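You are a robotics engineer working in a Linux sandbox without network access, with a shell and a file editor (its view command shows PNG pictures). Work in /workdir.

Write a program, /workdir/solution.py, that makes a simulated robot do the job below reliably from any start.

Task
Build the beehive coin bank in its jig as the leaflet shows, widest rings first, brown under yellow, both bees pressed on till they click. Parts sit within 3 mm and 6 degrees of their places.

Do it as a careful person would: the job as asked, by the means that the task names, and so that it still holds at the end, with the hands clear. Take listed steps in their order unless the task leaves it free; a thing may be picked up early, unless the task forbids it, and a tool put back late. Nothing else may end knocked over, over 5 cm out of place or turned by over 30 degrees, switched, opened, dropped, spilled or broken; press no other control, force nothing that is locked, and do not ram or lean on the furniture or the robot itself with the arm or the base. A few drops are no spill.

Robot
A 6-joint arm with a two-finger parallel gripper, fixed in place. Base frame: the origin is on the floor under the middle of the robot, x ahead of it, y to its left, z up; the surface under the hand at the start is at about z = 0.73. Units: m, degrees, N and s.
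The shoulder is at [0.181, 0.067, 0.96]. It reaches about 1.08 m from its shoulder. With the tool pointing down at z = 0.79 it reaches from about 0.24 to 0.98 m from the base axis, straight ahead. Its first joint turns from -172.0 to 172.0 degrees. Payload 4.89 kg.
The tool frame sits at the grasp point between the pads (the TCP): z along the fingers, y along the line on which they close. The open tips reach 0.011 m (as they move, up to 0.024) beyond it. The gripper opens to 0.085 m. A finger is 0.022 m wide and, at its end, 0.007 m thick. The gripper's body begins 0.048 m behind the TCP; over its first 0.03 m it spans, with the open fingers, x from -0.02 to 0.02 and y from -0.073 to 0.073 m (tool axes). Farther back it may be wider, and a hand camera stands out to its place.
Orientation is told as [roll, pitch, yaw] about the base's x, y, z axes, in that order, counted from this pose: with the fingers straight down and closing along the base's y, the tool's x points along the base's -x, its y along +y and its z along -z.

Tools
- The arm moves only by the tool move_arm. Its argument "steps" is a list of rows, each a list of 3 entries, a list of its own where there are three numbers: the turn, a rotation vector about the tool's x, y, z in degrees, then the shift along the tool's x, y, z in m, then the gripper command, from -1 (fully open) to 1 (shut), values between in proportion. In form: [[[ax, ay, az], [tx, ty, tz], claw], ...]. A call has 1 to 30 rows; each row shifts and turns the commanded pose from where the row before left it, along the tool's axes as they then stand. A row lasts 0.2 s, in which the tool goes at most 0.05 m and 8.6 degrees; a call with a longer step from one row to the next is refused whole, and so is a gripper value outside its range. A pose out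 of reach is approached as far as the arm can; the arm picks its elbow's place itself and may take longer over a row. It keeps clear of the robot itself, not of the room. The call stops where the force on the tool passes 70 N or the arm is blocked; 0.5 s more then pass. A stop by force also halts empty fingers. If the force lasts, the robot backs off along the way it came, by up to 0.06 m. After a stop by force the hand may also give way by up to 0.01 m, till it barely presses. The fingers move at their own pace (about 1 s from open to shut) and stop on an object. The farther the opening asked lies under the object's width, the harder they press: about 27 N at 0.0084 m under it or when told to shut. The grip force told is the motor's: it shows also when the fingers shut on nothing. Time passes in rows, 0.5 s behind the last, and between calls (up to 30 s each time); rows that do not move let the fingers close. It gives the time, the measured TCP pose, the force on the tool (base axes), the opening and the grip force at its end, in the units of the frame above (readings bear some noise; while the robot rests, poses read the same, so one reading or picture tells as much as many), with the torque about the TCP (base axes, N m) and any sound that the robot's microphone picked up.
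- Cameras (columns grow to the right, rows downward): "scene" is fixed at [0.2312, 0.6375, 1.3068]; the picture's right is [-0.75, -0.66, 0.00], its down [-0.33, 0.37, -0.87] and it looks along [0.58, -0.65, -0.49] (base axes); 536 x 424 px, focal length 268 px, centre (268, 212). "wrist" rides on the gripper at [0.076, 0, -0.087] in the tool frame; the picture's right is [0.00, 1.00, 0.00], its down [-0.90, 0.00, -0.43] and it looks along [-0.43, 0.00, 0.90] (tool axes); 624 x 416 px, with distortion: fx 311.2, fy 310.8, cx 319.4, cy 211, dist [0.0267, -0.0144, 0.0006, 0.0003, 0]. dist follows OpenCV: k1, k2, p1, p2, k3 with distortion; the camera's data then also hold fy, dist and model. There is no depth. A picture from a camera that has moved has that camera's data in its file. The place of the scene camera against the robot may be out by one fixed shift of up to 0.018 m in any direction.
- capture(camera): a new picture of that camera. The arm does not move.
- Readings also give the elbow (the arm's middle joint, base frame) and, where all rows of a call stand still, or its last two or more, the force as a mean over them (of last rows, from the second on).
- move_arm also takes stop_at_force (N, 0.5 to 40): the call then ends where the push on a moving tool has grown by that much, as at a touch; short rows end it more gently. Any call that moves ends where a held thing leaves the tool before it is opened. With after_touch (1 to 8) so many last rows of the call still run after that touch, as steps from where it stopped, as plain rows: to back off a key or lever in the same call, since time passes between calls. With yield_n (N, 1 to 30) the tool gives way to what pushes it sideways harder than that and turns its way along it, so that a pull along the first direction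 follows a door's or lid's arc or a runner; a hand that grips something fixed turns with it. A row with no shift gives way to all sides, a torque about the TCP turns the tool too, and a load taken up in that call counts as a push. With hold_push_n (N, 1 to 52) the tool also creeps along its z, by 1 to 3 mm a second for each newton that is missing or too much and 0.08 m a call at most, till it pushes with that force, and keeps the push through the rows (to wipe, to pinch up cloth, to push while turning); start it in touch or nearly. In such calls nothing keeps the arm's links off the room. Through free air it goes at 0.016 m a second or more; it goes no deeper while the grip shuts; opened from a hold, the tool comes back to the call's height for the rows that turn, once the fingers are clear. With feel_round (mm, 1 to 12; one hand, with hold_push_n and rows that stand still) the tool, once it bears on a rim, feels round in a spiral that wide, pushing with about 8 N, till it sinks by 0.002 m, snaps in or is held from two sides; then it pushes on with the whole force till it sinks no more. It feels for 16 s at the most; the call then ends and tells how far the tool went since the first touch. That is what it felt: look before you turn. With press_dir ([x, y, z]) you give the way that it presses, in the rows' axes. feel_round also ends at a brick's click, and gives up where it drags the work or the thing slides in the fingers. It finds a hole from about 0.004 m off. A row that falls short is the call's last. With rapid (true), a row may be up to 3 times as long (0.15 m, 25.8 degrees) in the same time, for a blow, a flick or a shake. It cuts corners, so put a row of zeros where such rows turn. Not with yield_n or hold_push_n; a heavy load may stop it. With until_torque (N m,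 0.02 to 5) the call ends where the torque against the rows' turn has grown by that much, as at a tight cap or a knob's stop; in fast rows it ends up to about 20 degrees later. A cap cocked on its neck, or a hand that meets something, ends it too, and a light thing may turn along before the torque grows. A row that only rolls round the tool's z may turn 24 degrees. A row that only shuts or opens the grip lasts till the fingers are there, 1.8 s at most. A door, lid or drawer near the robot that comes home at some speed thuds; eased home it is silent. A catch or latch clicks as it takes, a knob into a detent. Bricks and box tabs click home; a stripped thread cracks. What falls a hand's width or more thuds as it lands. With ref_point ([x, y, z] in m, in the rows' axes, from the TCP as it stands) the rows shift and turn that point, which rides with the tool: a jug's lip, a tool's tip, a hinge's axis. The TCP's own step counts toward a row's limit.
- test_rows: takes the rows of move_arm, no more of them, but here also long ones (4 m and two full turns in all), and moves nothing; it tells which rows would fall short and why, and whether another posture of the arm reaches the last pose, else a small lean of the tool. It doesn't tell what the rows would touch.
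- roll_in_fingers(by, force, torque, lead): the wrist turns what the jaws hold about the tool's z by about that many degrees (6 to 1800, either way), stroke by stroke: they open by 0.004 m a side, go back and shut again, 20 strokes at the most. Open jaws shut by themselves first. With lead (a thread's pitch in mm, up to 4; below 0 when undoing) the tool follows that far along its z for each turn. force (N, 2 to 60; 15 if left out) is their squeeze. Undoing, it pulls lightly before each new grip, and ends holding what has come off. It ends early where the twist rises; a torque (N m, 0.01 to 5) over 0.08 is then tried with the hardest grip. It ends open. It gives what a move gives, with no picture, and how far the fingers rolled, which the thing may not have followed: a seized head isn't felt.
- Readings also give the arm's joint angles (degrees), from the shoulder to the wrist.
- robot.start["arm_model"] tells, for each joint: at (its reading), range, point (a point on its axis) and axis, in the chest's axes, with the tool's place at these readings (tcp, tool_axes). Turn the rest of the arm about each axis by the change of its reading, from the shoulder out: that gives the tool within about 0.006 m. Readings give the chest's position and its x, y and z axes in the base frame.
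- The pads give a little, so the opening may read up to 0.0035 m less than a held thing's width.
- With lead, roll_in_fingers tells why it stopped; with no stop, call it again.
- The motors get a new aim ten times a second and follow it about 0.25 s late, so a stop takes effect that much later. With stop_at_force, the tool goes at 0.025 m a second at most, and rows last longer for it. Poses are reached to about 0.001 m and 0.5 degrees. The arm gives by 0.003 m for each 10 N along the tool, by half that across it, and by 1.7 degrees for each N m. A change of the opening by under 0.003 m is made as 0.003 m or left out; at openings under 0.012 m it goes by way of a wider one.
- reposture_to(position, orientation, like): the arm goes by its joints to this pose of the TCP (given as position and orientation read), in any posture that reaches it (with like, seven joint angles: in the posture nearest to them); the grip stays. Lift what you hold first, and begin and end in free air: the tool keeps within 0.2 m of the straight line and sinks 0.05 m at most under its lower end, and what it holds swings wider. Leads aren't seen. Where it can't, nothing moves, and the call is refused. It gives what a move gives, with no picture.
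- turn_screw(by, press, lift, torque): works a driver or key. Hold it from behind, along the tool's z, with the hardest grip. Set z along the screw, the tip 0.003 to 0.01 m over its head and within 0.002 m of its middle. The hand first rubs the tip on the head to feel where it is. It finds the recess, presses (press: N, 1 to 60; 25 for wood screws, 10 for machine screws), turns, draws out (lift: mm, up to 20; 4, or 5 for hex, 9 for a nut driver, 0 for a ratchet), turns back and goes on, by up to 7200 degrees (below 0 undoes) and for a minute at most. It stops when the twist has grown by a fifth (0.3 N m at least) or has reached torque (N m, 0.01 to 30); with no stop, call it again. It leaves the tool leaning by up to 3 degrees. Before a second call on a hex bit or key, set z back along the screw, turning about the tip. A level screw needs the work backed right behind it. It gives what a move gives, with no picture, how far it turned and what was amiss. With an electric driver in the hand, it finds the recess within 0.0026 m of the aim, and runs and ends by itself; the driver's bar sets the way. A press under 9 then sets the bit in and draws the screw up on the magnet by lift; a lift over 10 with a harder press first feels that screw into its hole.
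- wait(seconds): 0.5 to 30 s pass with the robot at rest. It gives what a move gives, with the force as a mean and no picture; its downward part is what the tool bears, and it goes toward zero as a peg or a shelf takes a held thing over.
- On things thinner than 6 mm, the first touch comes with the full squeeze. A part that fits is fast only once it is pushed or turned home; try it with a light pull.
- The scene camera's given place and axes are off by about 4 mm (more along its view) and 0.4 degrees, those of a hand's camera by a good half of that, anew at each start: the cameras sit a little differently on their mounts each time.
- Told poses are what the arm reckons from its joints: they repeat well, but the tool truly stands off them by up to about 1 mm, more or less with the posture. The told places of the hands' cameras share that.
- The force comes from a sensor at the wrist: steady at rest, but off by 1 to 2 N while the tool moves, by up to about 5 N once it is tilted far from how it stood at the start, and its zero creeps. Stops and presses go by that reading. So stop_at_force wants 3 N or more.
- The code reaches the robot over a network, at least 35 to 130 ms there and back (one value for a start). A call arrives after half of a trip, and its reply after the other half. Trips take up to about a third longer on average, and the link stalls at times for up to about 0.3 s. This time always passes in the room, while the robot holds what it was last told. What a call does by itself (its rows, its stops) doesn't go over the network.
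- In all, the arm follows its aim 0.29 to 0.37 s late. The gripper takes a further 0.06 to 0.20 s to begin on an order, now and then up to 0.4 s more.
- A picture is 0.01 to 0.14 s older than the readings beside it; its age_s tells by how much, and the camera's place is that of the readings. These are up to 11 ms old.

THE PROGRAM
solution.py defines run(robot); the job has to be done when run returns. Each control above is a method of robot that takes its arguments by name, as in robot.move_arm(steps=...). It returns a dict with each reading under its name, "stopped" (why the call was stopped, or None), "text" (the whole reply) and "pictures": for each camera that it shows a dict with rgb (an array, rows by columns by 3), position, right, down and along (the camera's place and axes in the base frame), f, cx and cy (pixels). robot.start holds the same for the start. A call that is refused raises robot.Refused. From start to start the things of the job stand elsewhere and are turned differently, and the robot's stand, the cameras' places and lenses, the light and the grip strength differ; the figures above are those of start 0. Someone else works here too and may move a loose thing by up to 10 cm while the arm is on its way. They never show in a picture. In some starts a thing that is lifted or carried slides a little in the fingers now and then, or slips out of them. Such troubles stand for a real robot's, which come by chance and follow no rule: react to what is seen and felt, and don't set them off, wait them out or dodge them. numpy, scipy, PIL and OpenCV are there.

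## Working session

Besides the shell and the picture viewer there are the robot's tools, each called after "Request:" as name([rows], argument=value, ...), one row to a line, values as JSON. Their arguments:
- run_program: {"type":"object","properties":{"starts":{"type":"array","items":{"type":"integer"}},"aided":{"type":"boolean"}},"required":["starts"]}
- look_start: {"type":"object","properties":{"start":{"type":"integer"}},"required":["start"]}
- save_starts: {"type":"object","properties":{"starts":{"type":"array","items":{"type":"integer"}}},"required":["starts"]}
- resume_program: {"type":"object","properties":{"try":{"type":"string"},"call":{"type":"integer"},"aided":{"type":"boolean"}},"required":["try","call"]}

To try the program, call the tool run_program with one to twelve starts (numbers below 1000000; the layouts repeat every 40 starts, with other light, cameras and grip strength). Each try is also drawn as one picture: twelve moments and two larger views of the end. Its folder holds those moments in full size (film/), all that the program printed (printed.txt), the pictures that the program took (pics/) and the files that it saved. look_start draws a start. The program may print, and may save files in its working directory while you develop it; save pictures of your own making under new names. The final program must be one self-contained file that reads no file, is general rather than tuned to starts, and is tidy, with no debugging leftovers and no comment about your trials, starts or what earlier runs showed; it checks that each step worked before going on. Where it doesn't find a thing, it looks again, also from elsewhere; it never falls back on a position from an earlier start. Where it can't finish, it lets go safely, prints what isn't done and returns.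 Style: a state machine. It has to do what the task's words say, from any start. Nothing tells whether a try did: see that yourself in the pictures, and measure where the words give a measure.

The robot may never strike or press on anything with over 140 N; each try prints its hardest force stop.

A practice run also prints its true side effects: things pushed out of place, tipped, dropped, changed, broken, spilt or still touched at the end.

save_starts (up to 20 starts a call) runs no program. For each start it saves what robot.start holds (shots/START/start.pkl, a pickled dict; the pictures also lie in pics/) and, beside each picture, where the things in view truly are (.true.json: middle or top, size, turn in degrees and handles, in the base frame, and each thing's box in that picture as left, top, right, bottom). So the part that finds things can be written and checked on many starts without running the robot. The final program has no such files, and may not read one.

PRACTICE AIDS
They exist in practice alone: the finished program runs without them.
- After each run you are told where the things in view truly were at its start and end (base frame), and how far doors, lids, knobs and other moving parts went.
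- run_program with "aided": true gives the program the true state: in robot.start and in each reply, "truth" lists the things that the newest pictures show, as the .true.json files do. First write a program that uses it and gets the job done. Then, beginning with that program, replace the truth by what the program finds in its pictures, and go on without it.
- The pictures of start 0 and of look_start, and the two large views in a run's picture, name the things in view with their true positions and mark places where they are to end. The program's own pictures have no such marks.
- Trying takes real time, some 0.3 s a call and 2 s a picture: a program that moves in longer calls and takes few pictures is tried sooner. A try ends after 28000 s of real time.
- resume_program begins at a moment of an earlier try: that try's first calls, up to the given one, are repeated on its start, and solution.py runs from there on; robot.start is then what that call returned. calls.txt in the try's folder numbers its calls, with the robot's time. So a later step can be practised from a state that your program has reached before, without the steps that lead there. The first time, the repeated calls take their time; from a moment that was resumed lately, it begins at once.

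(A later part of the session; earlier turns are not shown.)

```bash
cd /workdir && cat src/40_fit.py src/50_arm.py src/60_parts.py
```

```text
# ---------------------------------------------------------------- fitting shapes to pictures

def moved_points(poses, points):
    return np.swapaxes(poses[:, :3, :3] @ points.T, 1, 2) + poses[:, None, :3, 3]


def exposure(shape, eyes, points, normals, in_halo):
    """How well each mark shows to each eye, from 0 to 1: turned to it, or in the halo, grazed by its ray."""
    rays = unit(eyes[:, None] - points)
    facing = (rays * normals).sum(-1)
    shown = ramp(-abs(facing), -0.25, 0.5) if in_halo else np.where(normals.any(axis=1), ramp(facing, 0.25, 0.3), 1.0)
    for centre, radius in shape.balls:
        along = (rays * (centre - points)).sum(-1)
        misses = ((centre - points) ** 2).sum(-1) - along ** 2 > radius ** 2
        shown = shown * (misses if in_halo else misses | (along < 0))
    return shown


def likeness(shape, poses, views, blur):
    """For each pose, how far the pictures agree with the shape, from -1 to 1."""
    gain, seen = np.zeros(len(poses)), np.zeros(len(poses))
    for view in views:
        sigma = 2 ** round(np.log2(np.clip(blur * view.pixels_per_metre(poses[0, :3, 3]), 0.5, 8)))
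        eyes = ((view.eye - poses[:, :3, 3])[:, None] @ poses[:, :3, :3])[:, 0]
        for index, (colour, points, normals, weight) in enumerate(shape.marks + shape.halo):
            pixels = view.project(moved_points(poses, points))
            shown = sample(view.clear, pixels) * exposure(shape, eyes, points, normals, index >= len(shape.marks))
            gain += weight * (shown * sample(view.colour(colour, sigma), pixels)).mean(1)
            seen += max(weight, 0) * shown.mean(1)
    return gain / (seen + 0.1)


def anneal(shape, start, views, spread, axes=np.eye(3), blur=0.004, rounds=12, count=120):
    """The likeliest pose near start. spread: shifts along and turns about these axes (0 holds one fixed)."""
    generator, spread = np.random.default_rng(0), np.array(spread, float)
    pivot, mean, scatter = transform(start, shape.middle), np.zeros(6), np.eye(6)
    for blur in np.geomspace(blur, 0.0005, rounds):
        draws = np.vstack([mean, mean + generator.standard_normal((count, 6)) @ np.linalg.cholesky(scatter).T])
        steps = draws * spread
        turns = Rotation.from_rotvec(steps[:, 3:] @ axes.T, degrees=True).as_matrix()
        poses = np.tile(start, (len(draws), 1, 1))
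        poses[:, :3, :3] = turns @ start[:3, :3]
        poses[:, :3, 3] = pivot + steps[:, :3] @ axes.T + turns @ (start[:3, 3] - pivot)
        scores = likeness(shape, poses, views, blur)
        best = np.argsort(0.004 * (draws ** 2).sum(1) - scores)[:count // 7]
        offsets = draws[best] - mean
        mean = draws[best].mean(0)
        scatter = 0.25 * scatter + 0.75 * offsets.T @ offsets / len(best) + 1e-5 * np.eye(6)
    return poses[best[0]], float(scores[best[0]])


def guesses(shape, views, rests, floor, low, high, count):
    """The best few distinct poses on a patch of a floor, among the places where the shape's colour shows."""
    size = float(np.linalg.norm(shape.solid[:, :2], axis=1).max())
    step = float(np.clip(size / 7, 0.003, 0.008))
    grid = transform(floor, np.mgrid[low[0]:high[0] + step:step, low[1]:high[1] + step:step, :1][..., 0].T)
    colour, coloured_points = shape.marks[0][:2]
    poses = []
    for rest in rests:
        points, coloured = transform(rest, coloured_points), np.zeros(grid.shape[:2], np.float32)
        for view in views:
            pixels = view.project(grid + points[:, 2].mean() * UP)
            coloured = np.maximum(coloured, sample(view.colour(colour, 1), pixels) * sample(view.clear, pixels))
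        window = 2 * int(np.linalg.norm(points[:, :2], axis=1).max() / step) + 1
        places = grid[cv2.dilate(coloured, np.ones((window, window), np.uint8)) > 0.4]
        yaws = np.arange(0, 360, 20 if size > 0.02 else 12) if 1 < tilt(rest) < 179 else np.arange(-90, 90, 12 if size > 0.02 else 45)
        for yaw in yaws:
            batch = np.tile(spin(yaw) @ rest, (len(places), 1, 1))
            batch[:, :3, 3] += places
            poses.append(batch)
    poses = np.vstack(poses)
    if not len(poses):
        return []
    scores = np.concatenate([likeness(shape, poses[i:i + 2000], views, 0.7 * step) for i in range(0, len(poses), 2000)])
    chosen = []
    while len(chosen) < count and scores.max() > 0.15:
        chosen.append(poses[scores.argmax()])
        near = np.linalg.norm(poses[:, :3, 3] - chosen[-1][:3, 3], axis=1) < size / 2
        alike = np.einsum("nij,ij->n", poses[:, :3, :3], chosen[-1][:3, :3]) > 2.4
        scores[near & alike] = -1
    return chosen


def find_edges(shape, where, view, reach):
    """Looks across the rim for the end of the shape's colour.

    Returns the rim points that show such an edge, its pixels and normals, and how many points are in view.
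    """
    points, normals = transform(where, shape.rim[0]), shape.rim[1] @ where[:3, :3].T
    pixels = view.project(points)
    along = unit(view.project(points + 1e-4 * np.cross(where[:3, 2], normals)) - pixels)
    across = along[:, ::-1] * [1, -1]
    across *= np.sign((across * (view.project(points + 1e-4 * normals) - pixels)).sum(1))[:, None]
    span = float(np.clip(reach * view.pixels_per_metre(where[:3, 3]), 2, 20))
    offsets = np.arange(-span - 4, span + 4.01, 0.5)
    line = pixels[:, None] + offsets[:, None] * across[:, None]
    profile = sum(sample(view.image, line + side * along[:, None]) for side in (-0.8, 0, 0.8)) / 3
    slope = np.linalg.norm(gaussian_filter1d(profile, 1.3, axis=1, order=1), axis=2)
    colour = uniform_filter1d(sample(view.colour(shape.colour), line), 4, axis=1)
    drop = np.roll(colour, 5, axis=1) * (1.15 - np.roll(colour, -5, axis=1))
    peaks = (slope >= np.roll(slope, 1, axis=1)) & (slope >= np.roll(slope, -1, axis=1)) & (abs(offsets) <= span)
    merit = peaks * (slope > 1.2) * np.sqrt(slope) * drop * np.exp(-0.5 * (offsets / span) ** 2)
    rows, index = np.arange(len(points)), np.clip(merit.argmax(1), 1, len(offsets) - 2)
    before, peak, after = (slope[rows, index + k] for k in (-1, 0, 1))
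    offset = offsets[index] + 0.25 * (before - after) / np.minimum(before - 2 * peak + after, -1e-6)
    edges = pixels + offset[:, None] * across
    in_view = sample(view.clear, pixels) > 0.99
    found = in_view & (merit[rows, index] > 0.45) & (sample(view.clear, edges) > 0.99)
    return shape.rim[0][found], edges[found], across[found], int(in_view.sum())


def misfit(where, view, edges):
    points, pixels, across, _ = edges
    return ((view.project(transform(where, points)) - pixels) * across).sum(1)


def polish(shape, start, views, free=(1, 1, 1, 1, 1, 1), reaches=(0.004, 0.002, 0.001)):
    """Fits the rim to the edges. Returns the pose, and the share and number of rim points that lie on one."""
    scale, where = np.array([0.001, 0.001, 0.001, 1, 1, 1]) * free, start
    for reach in reaches:
        edges = [find_edges(shape, where, view, reach) for view in views]

        def residuals(step):
            trial = nudged(where, step * scale)
            return np.concatenate([misfit(trial, view, e) for view, e in zip(views, edges)] + [0.1 * step])

        fit = least_squares(residuals, np.zeros(6), loss="cauchy", f_scale=max(0.4, 400 * reach), max_nfev=12)
        where = nudged(where, fit.x * scale)
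    hits = int((abs(fit.fun[:-6]) < 0.9).sum())
    return where, hits / max(sum(e[3] for e in edges), 1), hits


def best_polish(shape, starts, views):
    return max((polish(shape, start, views) for start in starts), key=lambda fit: fit[1] * fit[2])


# ---------------------------------------------------------------- the arm

class Reach:
    """How far the arm stretches for a pose of the tool, from the arm's own model."""

    def __init__(self, start):
        model = start["arm_model"]
        points, axes = np.array(model["point"]), np.array(model["axis"])
        self.base = points[0] + start["chest position"]
        self.aside = (points[5] - points[0]) @ axes[1]
        self.length = sum(np.linalg.norm(np.cross(points[b] - points[a], axes[1])) for a, b in ((1, 3), (3, 4)))
        self.wrist = abs((points[6] - points[5]) @ axes[5])
        self.hand = float(np.linalg.norm(np.cross(model["tcp"] - points[5], axes[5])))

    def joints(self, tool):
        """The three joints of the wrist, from the hand to the forearm."""
        last = tool[:3, 3] - self.hand * tool[:3, 2]
        x, y, _ = last - self.base
        bearing = np.arctan2(y, x) - np.arcsin(min(self.aside / np.hypot(x, y), 1))
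        normal = np.array([-np.sin(bearing), np.cos(bearing), 0])
        middle = last - self.wrist * unit(np.cross(tool[:3, 2], normal))
        return np.array([last, middle, middle - self.aside * normal])

    def allows(self, tool):
        return 0.25 < np.linalg.norm(self.joints(tool)[2] - self.base) < self.length - 0.004

    def limit(self, tool, way):
        """The first pose in reach from this one along a direction."""
        for _ in range(60):
            if self.allows(tool):
                break
            tool = shifted(tool, 0.004 * unit(way))
        return tool


class Arm:
    """Moves the tool to poses, and keeps the last readings and the pose that is commanded."""

    def __init__(self, robot):
        self.robot, self.reply = robot, robot.start
        self.reach = Reach(robot.start)
        self.aim = self.pose
        self.claw = -1.0
        self.correction = np.eye(4)
        self.clicks = 0

    @property
    def pose(self):
        turn = Rotation.from_euler("xyz", self.reply["orientation"], degrees=True).as_rotvec(degrees=True)
        return pose(self.reply["position"], turn) @ TOOL_DOWN

    @property
    def width(self):
        return self.reply["gripper_width"]

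    @property
    def lost_hold(self):
        return "left the tool" in (self.reply.get("stopped") or "")

    def send(self, rows, **options):
        """Runs the rows. Returns whether they ran to their end."""
        self.reply = self.robot.move_arm(steps=rows, **options)
        self.clicks += any(sound in str(self.reply.get("heard")) for sound in ("snap", "click"))
        if self.reply["stopped"] or "out of reach" in self.reply["text"]:
            self.aim = self.pose
            return False
        return True

    def still(self, count):
        return [[[0, 0, 0], [0, 0, 0], self.claw]] * count

    def path(self, start, goal, step):
        """Poses along a straight line. The yaw never passes 180 degrees, where the wrist ends."""
        (yaw0, lean0), (yaw1, lean1) = yaw_and_lean(start), yaw_and_lean(goal)
        count = max(distance(start, goal) / step, (abs(yaw1 - yaw0) + np.linalg.norm(lean1 - lean0)) / 8, 1)
        return [pose(start[:3, 3] + t * (goal[:3, 3] - start[:3, 3]), (0, 0, yaw0 + t * (yaw1 - yaw0)))
                @ pose(turn=lean0 + t * (lean1 - lean0)) @ TOOL_DOWN
                for t in np.linspace(0, 1, int(np.ceil(count)) + 1)[1:]]

    def move(self, *goals, step=0.045, **options):
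        """Goes through the goals and comes to rest. Returns whether it got there without a stop."""
        poses = [self.aim]
        for goal in goals:
            if distance(poses[-1], goal) > 1e-4 or angle_between(poses[-1], goal) > 0.05:
                poses += self.path(poses[-1], goal, step) + ([] if options else [goal])
        for first in range(0, len(poses) - 1, 30):
            leg = poses[first:first + 31]
            rows = [[turn_between(a, b).tolist(), (inverse(a) @ b)[:3, 3].tolist(), self.claw]
                    for a, b in zip(leg, leg[1:])]
            if not self.send(rows, **options):
                if "row's line" in self.reply["text"] and len(goals) == 1:
                    way = unit((goals[0] - poses[0])[:3, 3])
                    self.aim = shifted(poses[0], way * ((self.pose - poses[0])[:3, 3] @ way))
                return False
        miss = inverse(poses[-1]) @ self.pose
        self.aim = poses[-1] @ pose(0.4 * miss[:3, 3], 0.4 * turn_between(np.eye(4), miss))
        return True

    def move_over(self, goal, z):
        """Goes up to the height z, across and down, drawn in where the arm is too short for that."""
        first, last = at_height(self.aim, max(z, self.aim[2, 3])), at_height(goal, max(z, goal[2, 3]))
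        inward = [(self.reach.base - corner[:3, 3]) * [1, 1, 0] for corner in (first, last)]
        return self.move(self.reach.limit(first, -UP), self.reach.limit(first, inward[0]),
                         self.reach.limit(last, inward[1]), self.reach.limit(last, -UP), goal)

    def touch(self, goal, force):
        """Goes straight and slowly to the goal. Returns whether it met something on the way."""
        return not self.move(goal, step=0.005, stop_at_force=force)

    def push_down(self, force, **options):
        self.send(self.still(8), hold_push_n=force, press_dir=(self.aim[:3, :3].T @ -UP).tolist(), **options)
        self.aim = self.pose

    def grip(self, opening):
        self.claw = float(np.clip(1 - opening / 0.0425, -1, 1))
        if not self.send(self.still(1)):
            self.send(self.still(1))

    def look(self):
        picture = self.robot.capture(camera="wrist")["pictures"]["wrist"]
        fingers = [transform(self.pose, box_corners(box)) for box in finger_boxes(self.width)]
        return View(picture, self.correction, fingers)

    def look_from_the_side(self):
        return View(self.robot.capture(camera="scene")["pictures"]["scene"])


# ---------------------------------------------------------------- the parts and their order

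@dataclass(eq=False)
class Grasp:
    tool: np.ndarray            # the tool's pose in the part's frame
    width: float                # of the part between the pads
    failures: int = 0

    @property
    def opening(self):
        return min(self.width + 0.016, 0.085)


@dataclass(eq=False)
class Way:
    """Grasps with which a part is brought to its seat or, where a rest is given, laid down in that pose."""
    grasps: list
    rest: np.ndarray = None
    edge_on: bool = False       # the hand's camera cannot make the part out from these grasps


@dataclass(eq=False)
class Part:
    name: str
    kind: str
    shape: Shape
    seat: np.ndarray            # where it is to end, in the plinth's frame
    entry: float                # how far above its seat it meets its dowel or hole
    ways: list                  # the most direct one first
    pinches: tuple              # how far under its width the fingers are told to close, until they grip firmly
    push: float                 # the force at which it is no longer lowered
    symmetry: int = 180         # the least turn about its z that leaves it the same
    pose: np.ndarray = None     # where it was last seen
    ruled_out: list = field(default_factory=list)
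    fitted: bool = False
    clicked: bool = False
    tries: int = 0

    @property
    def solid(self):
        return transform(self.pose, self.shape.solid)

    @property
    def hover(self):
        return self.entry + 0.012


def grasp_at(point, depth, width, roll, slant=0, then=np.eye(4)):
    """The pads meet the point at this depth behind their tips.

    The tool is rolled about the part's z, slanted from it about the line on which the fingers close,
    and then moved in its own frame.
    """
    tool = pose(point, (0, 0, roll)) @ pose(turn=(0, slant, 0)) @ TOOL_DOWN @ then
    return Grasp(backed(tool, tip_reach(width) - depth), width)


def plate(name, shape, radius, level, ways):
    """A plate that stands on its edge is taken by its faces, and let down at a slant."""
    faces = [grasp_at(transform(spin(roll), (apothem(radius), 0, CARD / 2)), 0.012, CARD, roll, 90, spin(twist))
             for roll in range(0, 360, 60) for twist in (90, -90)]
    z = PLINTH_HEIGHT + level * CARD
    return Part(name, "plate", shape, pose(z * UP), DOWEL_TOP - z, ways + [Way(faces, shape.rests[1], edge_on=True)],
                pinches=(0.0027, 0.009), push=6)


def ring(name, colour, radius, level):
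    """It is taken by a wall of its window; where a dowel is in the way, at a slant with the fingers' corners."""
    shape = plate_shape(colour, radius, (apothem(radius) - RING_WALL, WINDOW_HALF_WIDTH))
    walls = [(side * (apothem(radius) - RING_WALL / 2), roll) for side in (-1, 1) for roll in (90, -90)]
    upright = [grasp_at((x, 0, CARD / 2), 0.0045, RING_WALL, roll) for x, roll in walls]
    slanted = [grasp_at((x, 0, 0.0015), 0, RING_WALL, roll, side * 45, pose((side * FINGER_HALF_WIDTH, 0, 0)))
               for x, roll in walls for side in (-1, 1)]
    return plate(name, shape, radius, level, [Way(upright), Way(slanted, shape.rests[0])])


def roof(level):
    flats = [grasp_at(CARD / 2 * UP, 0.0045, 2 * apothem(ROOF_RADIUS), roll) for roll in (90, -90, 30, -30, 150, -150)]
    return plate("roof", plate_shape("orange", ROOF_RADIUS, SLOT_HALF), ROOF_RADIUS, level, [Way(flats)])


def bee(name, side):
    def grasps(z, depth, rolls, slants):
        return [grasp_at(z * UP, depth, 2 * BEE_RADIUS, roll, slant) for roll in rolls for slant in slants]

    shape, round_it = bee_shape(), range(0, 360, 30)
    ways = [Way(grasps(0.007, 0.004, (90, -90, 60, -60, 120, -120), (0,))),
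            Way(grasps(0.014, 0.005, round_it, (45, -45)), shape.rests[0]),
            Way(grasps(0.010, 0.007, round_it, (90, -90)), shape.rests[1])]
    return Part(name, "bee", shape, pose((0, side * DOWEL_Y, DOWEL_TOP - BEE_SOCKET)), BEE_SOCKET, ways,
                pinches=(0.009, 0.018), push=25)


def flower(colour, side):
    """The head is soft, and a pinch of more than a millimetre may crush it."""
    def grasps(rolls, slants):
        return [grasp_at((FLOWER_LENGTH - CARD / 2) * UP, 0.010,
                         2 * (apothem(FLOWER_RADIUS) if roll % 60 else FLOWER_RADIUS), roll, slant)
                for roll in rolls for slant in slants]

    shape, flats, corners = flower_shape(colour), range(30, 360, 60), range(0, 360, 60)
    ways = [Way(grasps(flats, (0,))), Way(grasps(corners, (45, -45))),
            Way(grasps(corners, (75, -75, 125, -125)), shape.rests[1])]
    seat = pose((FLOWER_HOLE[0], side * FLOWER_HOLE[1], PLINTH_HEIGHT - FLOWER_HOLE_DEPTH))
    return Part(f"{colour} flower", "flower", shape, seat, FLOWER_HOLE_DEPTH, ways,
                pinches=(0.0009,), push=3, symmetry=60)


def parts_in_order():
    parts = []
    for size, radius in zip(("widest", "wide", "narrow", "narrowest"), RING_RADII):
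        for colour in ("brown", "yellow"):
            parts.append(ring(f"{size} {colour} ring", colour, radius, len(parts)))
    return parts + [roof(len(parts)), bee("right bee", -1), bee("left bee", 1), flower("pink", 1), flower("blue", -1)]


def offset_from(part, where, target):
    """How far a pose of the part is from a target: sideways, upward, in tilt and in heading."""
    local = inverse(target) @ where
    x, y, z = transform(local, part.shape.middle) - part.shape.middle
    return float(np.hypot(x, y)), float(z), tilt(local), abs(wrap(heading(local), part.symmetry))


def is_near(part, where, target, length, angle):
    aside, up, lean, turn = offset_from(part, where, target)
    return max(aside, abs(up)) < length and max(lean, turn) < angle


def clearance(tool, opening, obstacles):
    """The least gap between the hand at this pose and the obstacle points; below zero they collide."""
    local = transform(inverse(tool), obstacles)
    local = local[np.linalg.norm(local - [0, 0, -0.1], axis=1) < 0.22]
    boxes = np.vstack([finger_boxes(opening), BODY_BOXES])
    gaps = np.maximum(boxes[:, :1] - local, local - boxes[:, 1:]).max(axis=2)
    return float(gaps.min(initial=0.05))


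def hand_points(tool, opening):
    return transform(tool, np.vstack([box_corners(box) for box in (*finger_boxes(opening), *BODY_BOXES)]))
```

```bash
cd /workdir && cat src/70_bench.py
```

```text
# ---------------------------------------------------------------- what is known of the bench

def softened(errors, scale):
    """Errors whose squares grow only slowly beyond the scale, so that stray edges weigh little."""
    return np.sign(errors) * scale * np.sqrt(np.log1p((errors / scale) ** 2))


def calibrate(shape, site, correction, views, height_known):
    """Fits the wrist camera's mount and the plinth's pose to the plinth's edges in several views.

    Returns both, and whether the result can be trusted.
    """
    scale = np.array([0.001, 0.001, 0.001, 1, 1, 1])
    free = np.array([1, 1, 0 if height_known else 1, 0, 0, 1])
    told = np.r_[correction[:3, 3], turn_between(np.eye(4), correction)] / scale
    for reach in (0.012, 0.006, 0.003, 0.0015):
        views = [View(view.picture, correction, view.fingers) for view in views]
        edges = [find_edges(shape, site, view, reach) for view in views]

        def residuals(values):
            mount, where = nudged(np.eye(4), values[:6] * scale), nudged(site, values[6:] * scale * free)
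            for view in views:
                view.camera = view.told @ mount
            errors = np.concatenate([misfit(where, view, e) for view, e in zip(views, edges)])
            return np.r_[softened(errors, max(0.4, 250 * reach)), values[:6] * [0.2, 0.2, 0.2, 1, 1, 1], 0.01 * values[6:]]

        fit = least_squares(residuals, np.r_[told, np.zeros(6)])
        told = fit.x[:6]
        correction, site = nudged(np.eye(4), told * scale), nudged(site, fit.x[6:] * scale * free)
    share = (abs(fit.fun[:-12]) < 0.55).sum() / max(sum(e[3] for e in edges), 1)
    return correction, site, share > 0.6 and np.linalg.norm(correction[:3, 3]) < 0.015


class Bench:
    """Where the plinth (the site) and the parts are, and what stands in the hand's way."""

    def __init__(self):
        self.plinth = plinth_shape()
        self.parts = parts_in_order()
        self.site = None
        self.stands = []

    def seat(self, part):
        return self.site @ part.seat

    def floors(self):
        """The level surfaces that a part may lie on, from the top down: their poses and half sizes."""
        stack = sum(CARD for part in self.parts if part.fitted and part.kind == "plate")
        levels = [(PLINTH_HEIGHT + stack, (apothem(ROOF_RADIUS), ROOF_RADIUS))] if stack else []
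        levels += [(PLINTH_HEIGHT, PLINTH_HALF), (0, BOARD_HALF), (-BOARD_HEIGHT, WORK_AREA_HALF)]
        return [(raised(self.site, height), np.array(half)) for height, half in levels]

    def floor(self, points):
        """The height of the surface at each of these places."""
        offsets = abs(transform(inverse(self.site), points)[..., :2])
        return np.max([np.where((offsets < half).all(-1), floor[2, 3], TABLE_Z) for floor, half in self.floors()], axis=0)

    def headroom(self, points):
        return float((points[..., 2] - self.floor(points)).min())

    def dowels(self):
        return [transform(self.site, column((0, side * DOWEL_Y), DOWEL_RADIUS, PLINTH_HEIGHT, DOWEL_TOP))
                for side in (-1, 1)]

    def hive(self):
        """The dowels and the parts that are fitted, as separate bodies."""
        return self.dowels() + [part.solid for part in self.parts if part.fitted]

    def leaflet(self):
        z, y = np.mgrid[-BOARD_HEIGHT:LEAFLET_HEIGHT:0.008, -LEAFLET_HALF_WIDTH:LEAFLET_HALF_WIDTH:0.008].reshape(2, -1)
        return transform(self.site, np.c_[LEAFLET_FOOT + z * np.tan(np.radians(LEAFLET_LEAN)), y, z])

    def obstacles(self, but=None):
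        """Points on all that stands on the board."""
        jig = prism(rectangle(*np.add(PLINTH_HALF, JIG_WALL)), JIG_HEIGHT)
        stand = prism(rectangle(STAND_HALF, STAND_HALF), STAND_HEIGHT)
        return np.vstack([transform(self.site, np.vstack([self.plinth.solid, jig])), *self.dowels(),
                          *[transform(where, stand) for where in self.stands],
                          *[part.solid for part in self.parts if part is not but and part.pose is not None]])

    def spare_places(self):
        """Poses on the board beside the plinth, with their x pointing away from it."""
        return [self.site @ pose((x, side * y, 0), (0, 0, side * 90))
                for x in (-0.09, -0.025, 0.04) for y in (0.18, 0.23, 0.28) for side in (-1, 1)]

    def find_plinth(self, views):
        board, half = pose((*WORK_AREA_MIDDLE, TABLE_Z + BOARD_HEIGHT)), np.array(WORK_AREA_HALF)
        fits = [anneal(self.plinth, guess, views, (0.006, 0.006, 0, 0, 0, 6), blur=0.006)
                for guess in guesses(self.plinth, views, self.plinth.rests, board, -half, half, 2)]
        where, score = max(fits, key=lambda fit: fit[1], default=(None, 0))
        if score > 0.45:
            self.site = pose(where[:3, 3], (0, 0, wrap(heading(where), 180)))
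        return score > 0.45

    def turn_to_holes(self, views):
        """Of the plinth's two ways round, takes the one that has the flowers' holes on dark spots."""
        holes = [(FLOWER_HOLE[0], side * FLOWER_HOLE[1], PLINTH_HEIGHT) for side in (-1, 1)]
        self.site = min((self.site, self.site @ spin(180)), key=lambda site: sum(
            sample(view.image, view.project(transform(site, holes))).sum() for view in views))

    def follow_plinth(self, view, hidden):
        """Notes how far the plinth has slid within its jig."""
        where, share, hits = polish(self.plinth, self.site, [view.without(self.hive() + [hidden])], FLAT, (0.002, 0.001))
        if share > 0.7 and hits > 20 and distance(where, self.site) < 0.003:
            self.site = where

    def screened(self, part, views, height):
        """The views without the things above this height that may hide the part or be taken for it."""
        others = [other.solid for other in self.parts if other is not part and other.pose is not None
                  and (other.fitted or part.kind == "bee" and other.shape.colour == "yellow")]
        hidden = [body for body in self.dowels() + others if body[:, 2].max() > height + 0.002]
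        return [view.without(hidden) for view in views]

    def recognise(self, part, guess, views, fallen=False):
        """Fits the part from a guess. Returns its pose and how sure that is, where 1 is sure enough."""
        shape = part.shape
        views = self.screened(part, views, transform(guess, shape.solid)[:, 2].min())
        if part.kind == "plate":
            spread = (0.008, 0.008, 0.01, 14, 14, 8) if fallen else (0.004, 0.004, 0.004, 4, 4, 6)
            rough, _ = anneal(shape, guess, views, spread, rounds=20 if fallen else 12)
            where, share, hits = best_polish(shape, [rough @ spin(turn) for turn in (0, 60, -60)], views)
            floor, sureness = self.floor(where[:3, 3]), min(share / 0.72, hits / 40)
            if tilt(where) < 2.5 and abs(where[2, 3] - floor) < 0.003:
                where = polish(shape, at_height(levelled(where), floor), views, FLAT, (0.002, 0.001))[0]
        else:
            where, score = anneal(shape, guess, views, (0.002, 0.002, 0, 0, 0, 20), blur=0.002)
            if fallen:
                askew, its_score = anneal(shape, where, views, (0.003, 0.003, 0.005, 20, 20, 20), blur=0.002, rounds=16)
                where, score = max((where, score), (askew, 0.75 * its_score), key=lambda fit: fit[1])
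            if part.kind == "flower" and tilt(where) < 1:
                where = polish(shape, where, views, FLAT, (0.002, 0.001))[0]
            sureness = score / 0.52
        middle = transform(where, shape.middle)
        possible = self.headroom(middle) > 0 and transform(inverse(self.site), middle)[0] < LEAFLET_FOOT + 0.02
        return where, sureness * possible

    def candidates(self, part, views, near, fallen):
        """Guesses of where the part is: where it was, upright on the board, then in any rest on any floor."""
        floors, rests = self.floors(), part.shape.rests
        low, high = -np.array(WORK_AREA_HALF), np.array([LEAFLET_FOOT, WORK_AREA_HALF[1]])
        others = [(floor, poses, True) for poses in (rests[:1], rests[1:]) for floor in floors] if fallen else []
        if near is not None:
            yield near, False
            centre = transform(inverse(self.site), near[:3, 3])[:2]
            low, high = centre - 0.12, centre + 0.12
        for (floor, half), poses, askew in [(floors[-2], rests[:1], False)] + others:
            patch = np.maximum(low, -half - 0.01), np.minimum(high, half + 0.01)
            if (patch[0] < patch[1]).all():
                for guess in guesses(part.shape, self.screened(part, views, floor[2, 3]), poses, floor, *patch, 5):
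                    yield guess, askew

    def locate(self, part, views, near=None, fallen=True):
        """Looks for a loose part, round a pose if one is given. Returns its likeliest pose and how sure that is."""
        twins = [other.pose for other in self.parts
                 if other.kind == part.kind == "bee" and other is not part and other.pose is not None]
        best = None, 0
        for guess, askew in self.candidates(part, views, near, fallen):
            where, sureness = self.recognise(part, guess, views, askew)
            if sureness > best[1] and not (any(is_near(part, where, other, 0.012, 180) for other in twins)
                                           or any(is_near(part, where, other, 0.006, 20) for other in part.ruled_out)):
                best = where, sureness
            if best[1] > 1.2:
                break
        return best

    def on_seat(self, part, view):
        """The part's pose if the picture shows it on or in its seat, else None."""
        shape, seat = part.shape, self.seat(part)
        if part.kind == "plate":
            where, share, hits = polish(shape, seat, [view.without(self.dowels())], reaches=(0.0015, 0.001))
            return seat if share > 0.6 and hits > 25 and is_near(part, where, seat, 0.004, 4) else None
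        where, score = anneal(shape, seat, [view], (0.003, 0.003, 0, 0, 0, 10), blur=0.002)
        if part.kind == "bee":
            return seat if score > 0.5 and distance(where, seat) < 0.004 else None
        rise = polish(shape, where, [view], (1, 1, 1, 0, 0, 1), (0.002, 0.001))[0][2, 3] - seat[2, 3]
        where = polish(shape, where, [view], FLAT, (0.002, 0.001))[0]
        return where if score > 0.55 and rise < 0.005 and distance(where, seat) < 0.011 else None
```

```bash
cd /workdir && cat src/80_build.py
```

```text
# ---------------------------------------------------------------- the state machine

class Build:
    """Each state is a method that does one step, checks it and returns the next state."""

    def __init__(self, robot):
        self.arm, self.bench = Arm(robot), Bench()
        self.views = []
        self.calibrations = 0
        self.part = None        # the part that is being fitted
        self.way = None         # the way that is chosen for it, and the grasp of that way
        self.grip = None
        self.held = None        # its pose in the tool's frame, while it is in the hand
        self.target = None      # the pose that it is being brought to
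        self.setbacks = 0       # stops and misses since it was taken
        self.trouble = None     # why the job is given up

    def run(self):
        state = self.find_plinth
        while state:
            try:
                state = state()
            except self.arm.robot.Refused as refusal:
                state = None if self.trouble else self.give_up(f"a call was refused ({refusal})")
        missing = [part.name for part in self.bench.parts if not part.fitted]
        print(f"Not done, as {self.trouble}: {', '.join(missing)}." if missing else "The beehive is built.")

    # ------------------------------------------------------------ planning

    def over_site(self, x, y, z, yaw):
        return tool_pose(self.bench.site[:3, 3] + (x, y, z), yaw)

    def room(self, tool, opening, obstacles):
        """The gap that hand and wrist keep at this pose, as far as it matters; far below zero if out of reach."""
        reach = self.arm.reach
        if abs(yaw_and_lean(tool)[0]) > YAW_LIMIT or lean_of(tool) > LEAN_LIMIT or not reach.allows(tool):
            return -1.0
        wrist = min(np.linalg.norm(obstacles - joint, axis=1).min() for joint in reach.joints(tool)) - 0.07
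        floor = self.bench.headroom(hand_points(tool, opening)) + 0.0045
        return min(clearance(tool, opening, obstacles), wrist, floor, 0.006)

    def grasp_pose(self, grasp):
        """The tool's pose for this grasp, with the fingers clear of the floor."""
        tool = self.part.pose @ grasp.tool
        return raised(tool, max(0.0015 - self.bench.headroom(hand_points(tool, grasp.width)), 0))

    def choose_grasp(self):
        """Picks the most direct way that leaves the hand room. Returns the tool's pose, or None."""
        part, bench = self.part, self.bench
        obstacles, options = np.vstack([bench.obstacles(but=part), bench.leaflet()]), []
        for rank, way in enumerate(part.ways):
            for index, grasp in enumerate(way.grasps):
                tool = self.grasp_pose(grasp)
                room = min(self.room(backed(tool, back), grasp.opening, obstacles) for back in (0, 0.03, LOOK_BACK))
                if room > -0.003 and distance(tool, part.pose @ grasp.tool) < 0.009:
                    cost = (0.005 * rank + 0.002 * grasp.failures + 1e-4 * index + 2e-5 * lean_of(tool)
                            + 1e-5 * abs(yaw_and_lean(tool)[0] - 90) + 0.01 * (tool - part.pose)[0, 3])
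                    options.append((room - cost, tool, way, grasp))
        _, tool, self.way, self.grip = max(options, key=lambda option: option[0], default=(0, None, None, None))
        return tool

    def choose_target(self):
        """Of the poses that the chosen way may bring the part to, picks the one that leaves most room."""
        part, bench = self.part, self.bench
        obstacles, yaw_now = bench.obstacles(but=part), yaw_and_lean(self.arm.aim)[0]

        def merit(target):
            tool = target @ inverse(self.held)
            return (self.room(tool, self.grip.width, obstacles) - 2e-5 * lean_of(tool)
                    - 1e-5 * abs(yaw_and_lean(tool)[0] - yaw_now))

        if self.way.rest is None:
            place, step = bench.seat(part), part.symmetry
        else:
            def space(place):
                return min(np.linalg.norm(obstacles - place[:3, 3], axis=1).min(), 0.1) - 0.01 * distance(place, part.pose)

            place, step = max(bench.spare_places(), key=space) @ self.way.rest, 30
        self.target = max((place @ spin(turn) for turn in range(0, 360, step)), key=merit)

    def above_target(self, rise):
        """The tool's pose at which the held part is this far above its target."""
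        return raised(self.target, rise) @ inverse(self.held)

    def rise(self):
        return (self.arm.pose @ self.held)[2, 3] - self.target[2, 3]

    # ------------------------------------------------------------ moves and looks

    def travel(self, goal):
        """Goes to the goal: straight if the empty hand has room on the way, else over all that is near."""
        arm, obstacles = self.arm, self.bench.obstacles(but=self.part if self.held is not None else None)
        path = [arm.aim] + arm.path(arm.aim, goal, 0.015)
        if self.held is None and min(clearance(tool, arm.width, obstacles) for tool in path) > 0.015:
            return arm.move(goal)
        load = np.zeros((0, 3)) if self.held is None else transform(self.held, self.part.shape.solid)
        hang = max(tool[2, 3] - np.vstack([hand_points(tool, arm.width), transform(tool, load)])[:, 2].min()
                   for tool in path)
        gaps = np.min([np.linalg.norm(obstacles[:, :2] - tool[:2, 3], axis=1) for tool in path], axis=0)
        top = obstacles[gaps < 0.13, 2].max(initial=self.bench.site[2, 3] + FLOWER_LENGTH)
        return arm.move_over(goal, top + hang + 0.018)

    def lies_still(self):
        """Looks whether the part is still where it was seen."""
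        where, sureness = self.bench.recognise(self.part, self.part.pose, [self.arm.look()])
        return sureness > 0.8 and is_near(self.part, where, self.part.pose, 0.003, 20)

    def squeeze(self):
        """Closes the fingers, further if the gripper is weak. Returns whether they stopped on the part."""
        arm = self.arm
        for pinch in self.part.pinches:
            arm.grip(self.grip.width - pinch)
            if arm.reply["finger_force"] > 12:
                break
        return abs(arm.width - self.grip.width) < 0.004

    def lift_clear(self):
        """Lifts the part gently until it is above all that stands close by. Returns whether nothing held it."""
        solid = transform(self.arm.pose @ self.held, self.part.shape.solid)
        obstacles = self.bench.obstacles(but=self.part)
        close = cKDTree(solid[:, :2]).query(obstacles[:, :2])[0] < 0.005
        rise = obstacles[close, 2].max(initial=0) - solid[:, 2].min() + 0.004
        return rise < 0 or not self.arm.touch(raised(self.arm.aim, rise), 10)

    def measure(self):
        """Looks how the part lies in the hand. Returns the view if the part is there, else None."""
        arm, shape = self.arm, self.part.shape
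        view, expected = arm.look(), arm.pose @ self.held
        if self.part.kind == "plate":
            rough, _ = anneal(shape, expected, [view], (0.002, 0.001, 0.004, 1, 4, 1), arm.pose[:3, :3], 0.002)
            where, share, hits = best_polish(shape, [expected, raised(expected, -0.005), rough], [view])
            seen = share > 0.7 and hits > 30
        else:
            where, score = anneal(shape, expected, [view], (0, 0, 0.004, 0, 0, 0), blur=0.002)
            seen = score > 0.45
        if seen:
            self.held = inverse(arm.pose) @ where
        return view if seen else None

    def let_go(self):
        """Opens the fingers a little and draws them back off the part."""
        arm = self.arm
        arm.grip(min(self.grip.width + 0.010, 0.085))
        self.part.pose, self.held = arm.pose @ self.held, None
        arm.move(backed(arm.aim, 0.008), step=0.004, stop_at_force=8)
        arm.move(backed(arm.aim, 0.035))

    # ------------------------------------------------------------ states: getting to know the bench

    def find_plinth(self):
        arm, bench = self.arm, self.bench
        if self.calibrations == 0 and bench.find_plinth([arm.look_from_the_side()]):
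            return self.calibrate
        for y in (0, 0.25, -0.25):
            arm.move_over(tool_pose((WORK_AREA_MIDDLE[0] - 0.1, y, TABLE_Z + 0.33), 0), TABLE_Z + 0.3)
            if bench.find_plinth([arm.look()]):
                return self.calibrate
        return self.give_up("the plinth is nowhere to be seen")

    def calibrate(self):
        """Looks at the plinth from several sides."""
        arm, bench = self.arm, self.bench
        self.calibrations += 1
        if self.calibrations > 3:
            return self.give_up("the plinth could not be measured")
        arm.move(self.over_site(-0.05, 0, 0.29, 0))
        self.views = [arm.look()]
        if not bench.find_plinth(self.views):
            return self.find_plinth
        bench.site = polish(bench.plinth, bench.site, self.views, FLAT, (0.012, 0.005, 0.002))[0]
        for x, z, yaw in ((-0.03, 0.29, 90), (-0.03, 0.29, -90), (-0.075, 0.12, -90), (-0.075, 0.12, 90)):
            if z < DOWEL_TOP and arm.claw < 1:
                arm.grip(0)
            arm.move(self.over_site(x, 0, z, yaw))
            self.views.append(arm.look())
        arm.correction, bench.site, trusted = calibrate(bench.plinth, bench.site, np.eye(4), self.views, False)
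        return self.feel_height if trusted else self.find_plinth

    def feel_height(self):
        """Touches the plinth, whose height the pictures cannot tell from the camera's."""
        arm, bench = self.arm, self.bench
        spot = bench.site @ tool_pose((0.010 - PLINTH_HALF[0], 0, PLINTH_HEIGHT + tip_reach(0)), 90)
        back = arm.aim
        arm.move(at_height(spot, back[2, 3]))
        touched = arm.touch(raised(spot, 0.015), 6) or arm.touch(raised(spot, -0.02), 4)
        error = arm.pose[2, 3] - spot[2, 3]
        arm.move(raised(spot, 0.14))
        if not touched or abs(error) > 0.016:
            return self.find_plinth
        arm.correction, bench.site, _ = calibrate(bench.plinth, raised(bench.site, error), arm.correction, self.views, True)
        self.views = [View(view.picture, arm.correction, view.fingers) for view in self.views[:3]]
        bench.turn_to_holes(self.views)
        return self.survey

    def survey(self):
        for part in self.bench.parts:
            where, sureness = self.bench.locate(part, self.views, fallen=False)
            part.pose = where if sureness > 0.6 else None
            if part.kind == "flower" and part.pose is not None:
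                self.bench.stands.append(part.pose)
        return self.next_part

    # ------------------------------------------------------------ states: one part after the other

    def next_part(self):
        self.part = next((part for part in self.bench.parts if not part.fitted), None)
        return self.find if self.part else self.inspect

    def find(self):
        """Looks at the part from just behind its grasp, until it lies where the hand expects it."""
        arm, part = self.arm, self.part
        part.tries += 1
        if part.tries > MOST_TRIES:
            return self.give_up(f"the {part.name} could not be fitted")
        tool = None if part.pose is None else self.choose_grasp()
        if tool is None:
            return self.search
        arm.grip(self.grip.opening)
        self.travel(backed(tool, LOOK_BACK))
        if self.way.edge_on:
            return self.grasp
        expected = part.pose
        where, sureness = self.bench.locate(part, [arm.look()], near=expected)
        as_expected = where is not None and is_near(part, where, expected, 0.008, 20)
        if sureness < (0.8 if as_expected else 1):
            self.grip.failures += 1
            part.ruled_out.append(expected)
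            return self.search
        part.pose = where
        return self.grasp if as_expected else self.find

    def search(self):
        """Looks over the middle of the bench, first from where the part was last, and then farther out."""
        arm, bench, part, views = self.arm, self.bench, self.part, []
        x, y = (0, 0) if part.pose is None else np.clip(part.pose[:2, 3] - bench.site[:2, 3], (-0.3, -0.3), (-0.02, 0.3))
        arm.grip(0.085)
        for spots, enough in ((((x, y, 0), (-0.03, 0, 90), (-0.03, 0, -90)), 0.9),
                              (((-0.03, -0.2, -90), (-0.22, 0, 0), (-0.03, 0.2, 90)), 0.35)):
            for x, y, yaw in spots:
                self.travel(self.over_site(x, y, 0.27, yaw))
                views.append(arm.look())
            if bench.on_seat(part, views[0]) is not None:
                return self.verify
            where, sureness = bench.locate(part, views)
            if sureness > enough:
                part.pose = where
                return self.find
        if not part.ruled_out:
            return self.give_up(f"the {part.name} is nowhere to be seen")
        part.ruled_out.clear()
        return self.search

    def grasp(self):
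        """Brings the fingers round the part, looks whether it is still there, and closes them."""
        arm, part = self.arm, self.part
        tool = self.choose_grasp()
        if tool is None or angle_between(arm.aim, tool) > 30 or distance(arm.aim, tool) > LOOK_BACK + 0.02:
            return self.find
        arm.move(backed(tool, LOOK_BACK - 0.015))
        arm.touch(tool, 5)
        if distance(arm.pose, tool) < 0.004 and (self.way.edge_on or self.lies_still()):
            if self.squeeze():
                off = (inverse(arm.pose) @ tool)[:3, 3]
                self.held, self.setbacks = shifted(inverse(tool) @ part.pose, off * [1, 0, 1]), 0
                part.ruled_out.clear()
                self.choose_target()
                on_seat = self.way.rest is None and is_near(part, part.pose, self.bench.seat(part), 0.011, 180)
                return self.straighten if on_seat else self.carry
            arm.grip(self.grip.opening)
        self.grip.failures += 1
        arm.move(backed(tool, LOOK_BACK))
        return self.search if self.way.edge_on else self.find

    def carry(self):
        """Brings the part over its target."""
        if not self.lift_clear() or not self.travel(self.above_target(self.part.hover)):
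            return self.recover
        return self.align if self.way.rest is None else self.lay_down

    def align(self):
        """Measures how the part lies in the hand and, where it matters, where the plinth stands now."""
        part, bench = self.part, self.bench
        view = self.measure()
        if not view:
            return self.recover
        if part.kind == "flower" or self.setbacks:
            on_plinth = inverse(bench.site) @ self.target
            bench.follow_plinth(view, transform(self.arm.pose @ self.held, part.shape.solid))
            self.target = bench.site @ on_plinth
        return self.insert

    def insert(self):
        """Lowers the part on to its seat. A flower that misses its hole slides in the fingers unfelt."""
        arm, part, clicks = self.arm, self.part, self.arm.clicks
        arm.move(self.above_target(part.hover - 0.003))
        if part.kind == "flower":
            arm.touch(self.above_target(part.entry - 0.006), part.push)
            if not self.measure() or self.rise() > part.entry - 0.003:
                return self.recover
        if not arm.lost_hold:
            arm.touch(self.above_target(-0.002 - 0.0004 * part.push), part.push)
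        if self.setbacks > 1 and self.rise() > part.entry - 0.005 and not arm.lost_hold:
            arm.push_down(part.push, feel_round=5)
        part.clicked = arm.clicks > clicks
        if arm.lost_hold or self.rise() > part.entry - 0.005 and not part.clicked:
            return self.recover
        self.let_go()
        return self.verify

    def straighten(self):
        """Sets a part upright that is already on or in its seat."""
        self.arm.touch(self.above_target(0), self.part.push)
        self.let_go()
        return self.verify

    def verify(self):
        """Looks whether the part is on its seat."""
        arm, bench, part = self.arm, self.bench, self.part
        above = at_height(arm.aim, max(arm.aim[2, 3], bench.site[2, 3] + DOWEL_TOP + 0.035))
        arm.move(above, tool_pose(above[:3, 3], yaw_and_lean(above)[0]))
        where = bench.on_seat(part, arm.look())
        if where is None:
            return self.search
        part.pose = where
        if part.kind == "bee" and not part.clicked:
            return self.press
        part.fitted = is_near(part, where, bench.seat(part), 0.0025, 5)
        return self.next_part

    def press(self):
        """Presses a bee that sits on its dowel with the shut fingers until it clicks."""
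        arm, part, clicks = self.arm, self.part, self.arm.clicks
        head = self.bench.seat(part) @ tool_pose((0, 0, BEE_HEIGHT + tip_reach(0)), 90)
        arm.grip(0)
        self.travel(raised(head, 0.018))
        arm.touch(raised(head, -0.02), 35)
        if arm.clicks == clicks:
            arm.push_down(50)
        part.clicked = arm.clicks > clicks or arm.pose[2, 3] < head[2, 3] + 0.001
        arm.move(raised(head, 0.018))
        part.tries += 1
        arm.grip(0.04)
        return self.verify if part.tries <= MOST_TRIES else self.give_up(f"the {part.name} does not click")

    def recover(self):
        """After a stop or a miss: tries again if the part is still in the hand, else looks where it fell."""
        arm, part = self.arm, self.part
        self.setbacks += 1
        if part.kind == "flower":
            holding = self.measure()
        else:
            arm.send(arm.still(2))
            holding = arm.reply["finger_force"] > 5
        if not holding:
            self.let_go()
            return self.verify if is_near(part, part.pose, self.target, part.hover + 0.01, 180) else self.search
        if self.setbacks > MOST_SETBACKS:
            self.grip.failures += 1
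            return self.put_back
        if offset_from(part, arm.pose @ self.held, self.target)[0] > 0.01 or self.way.rest is not None:
            return self.carry
        return self.align if not arm.touch(self.above_target(part.hover), 10) else self.recover

    def put_back(self):
        """Brings the part back to where it was taken."""
        self.target = self.part.pose
        self.lift_clear()
        self.travel(self.above_target(self.part.hover if self.part.kind == "flower" else 0.02))
        return self.lay_down

    def lay_down(self):
        self.arm.move(self.above_target(0.02))
        self.arm.touch(self.above_target(-0.002), 4)
        self.let_go()
        return self.finish if self.trouble else self.find

    # ------------------------------------------------------------ states: the end

    def inspect(self):
        """Looks once more at the flowers, which sit loosely."""
        self.travel(self.over_site(-0.04, 0, DOWEL_TOP + 0.07, 90))
        view = self.arm.look()
        for part in self.bench.parts:
            where = self.bench.on_seat(part, view) if part.kind == "flower" else part.pose
            if where is None or not is_near(part, where, self.bench.seat(part), 0.0035, 6):
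                self.part, part.fitted = part, False
                return self.find
        return self.finish

    def give_up(self, reason):
        self.trouble = reason
        return self.finish if self.held is None else self.put_back

    def finish(self):
        """Takes the hand clear of the work."""
        arm = self.arm
        if self.bench.site is not None:
            arm.move_over(self.over_site(-0.22, 0, 0.26, yaw_and_lean(arm.aim)[0]), self.bench.site[2, 3] + 0.22)


def run(robot):
    Build(robot).run()
```

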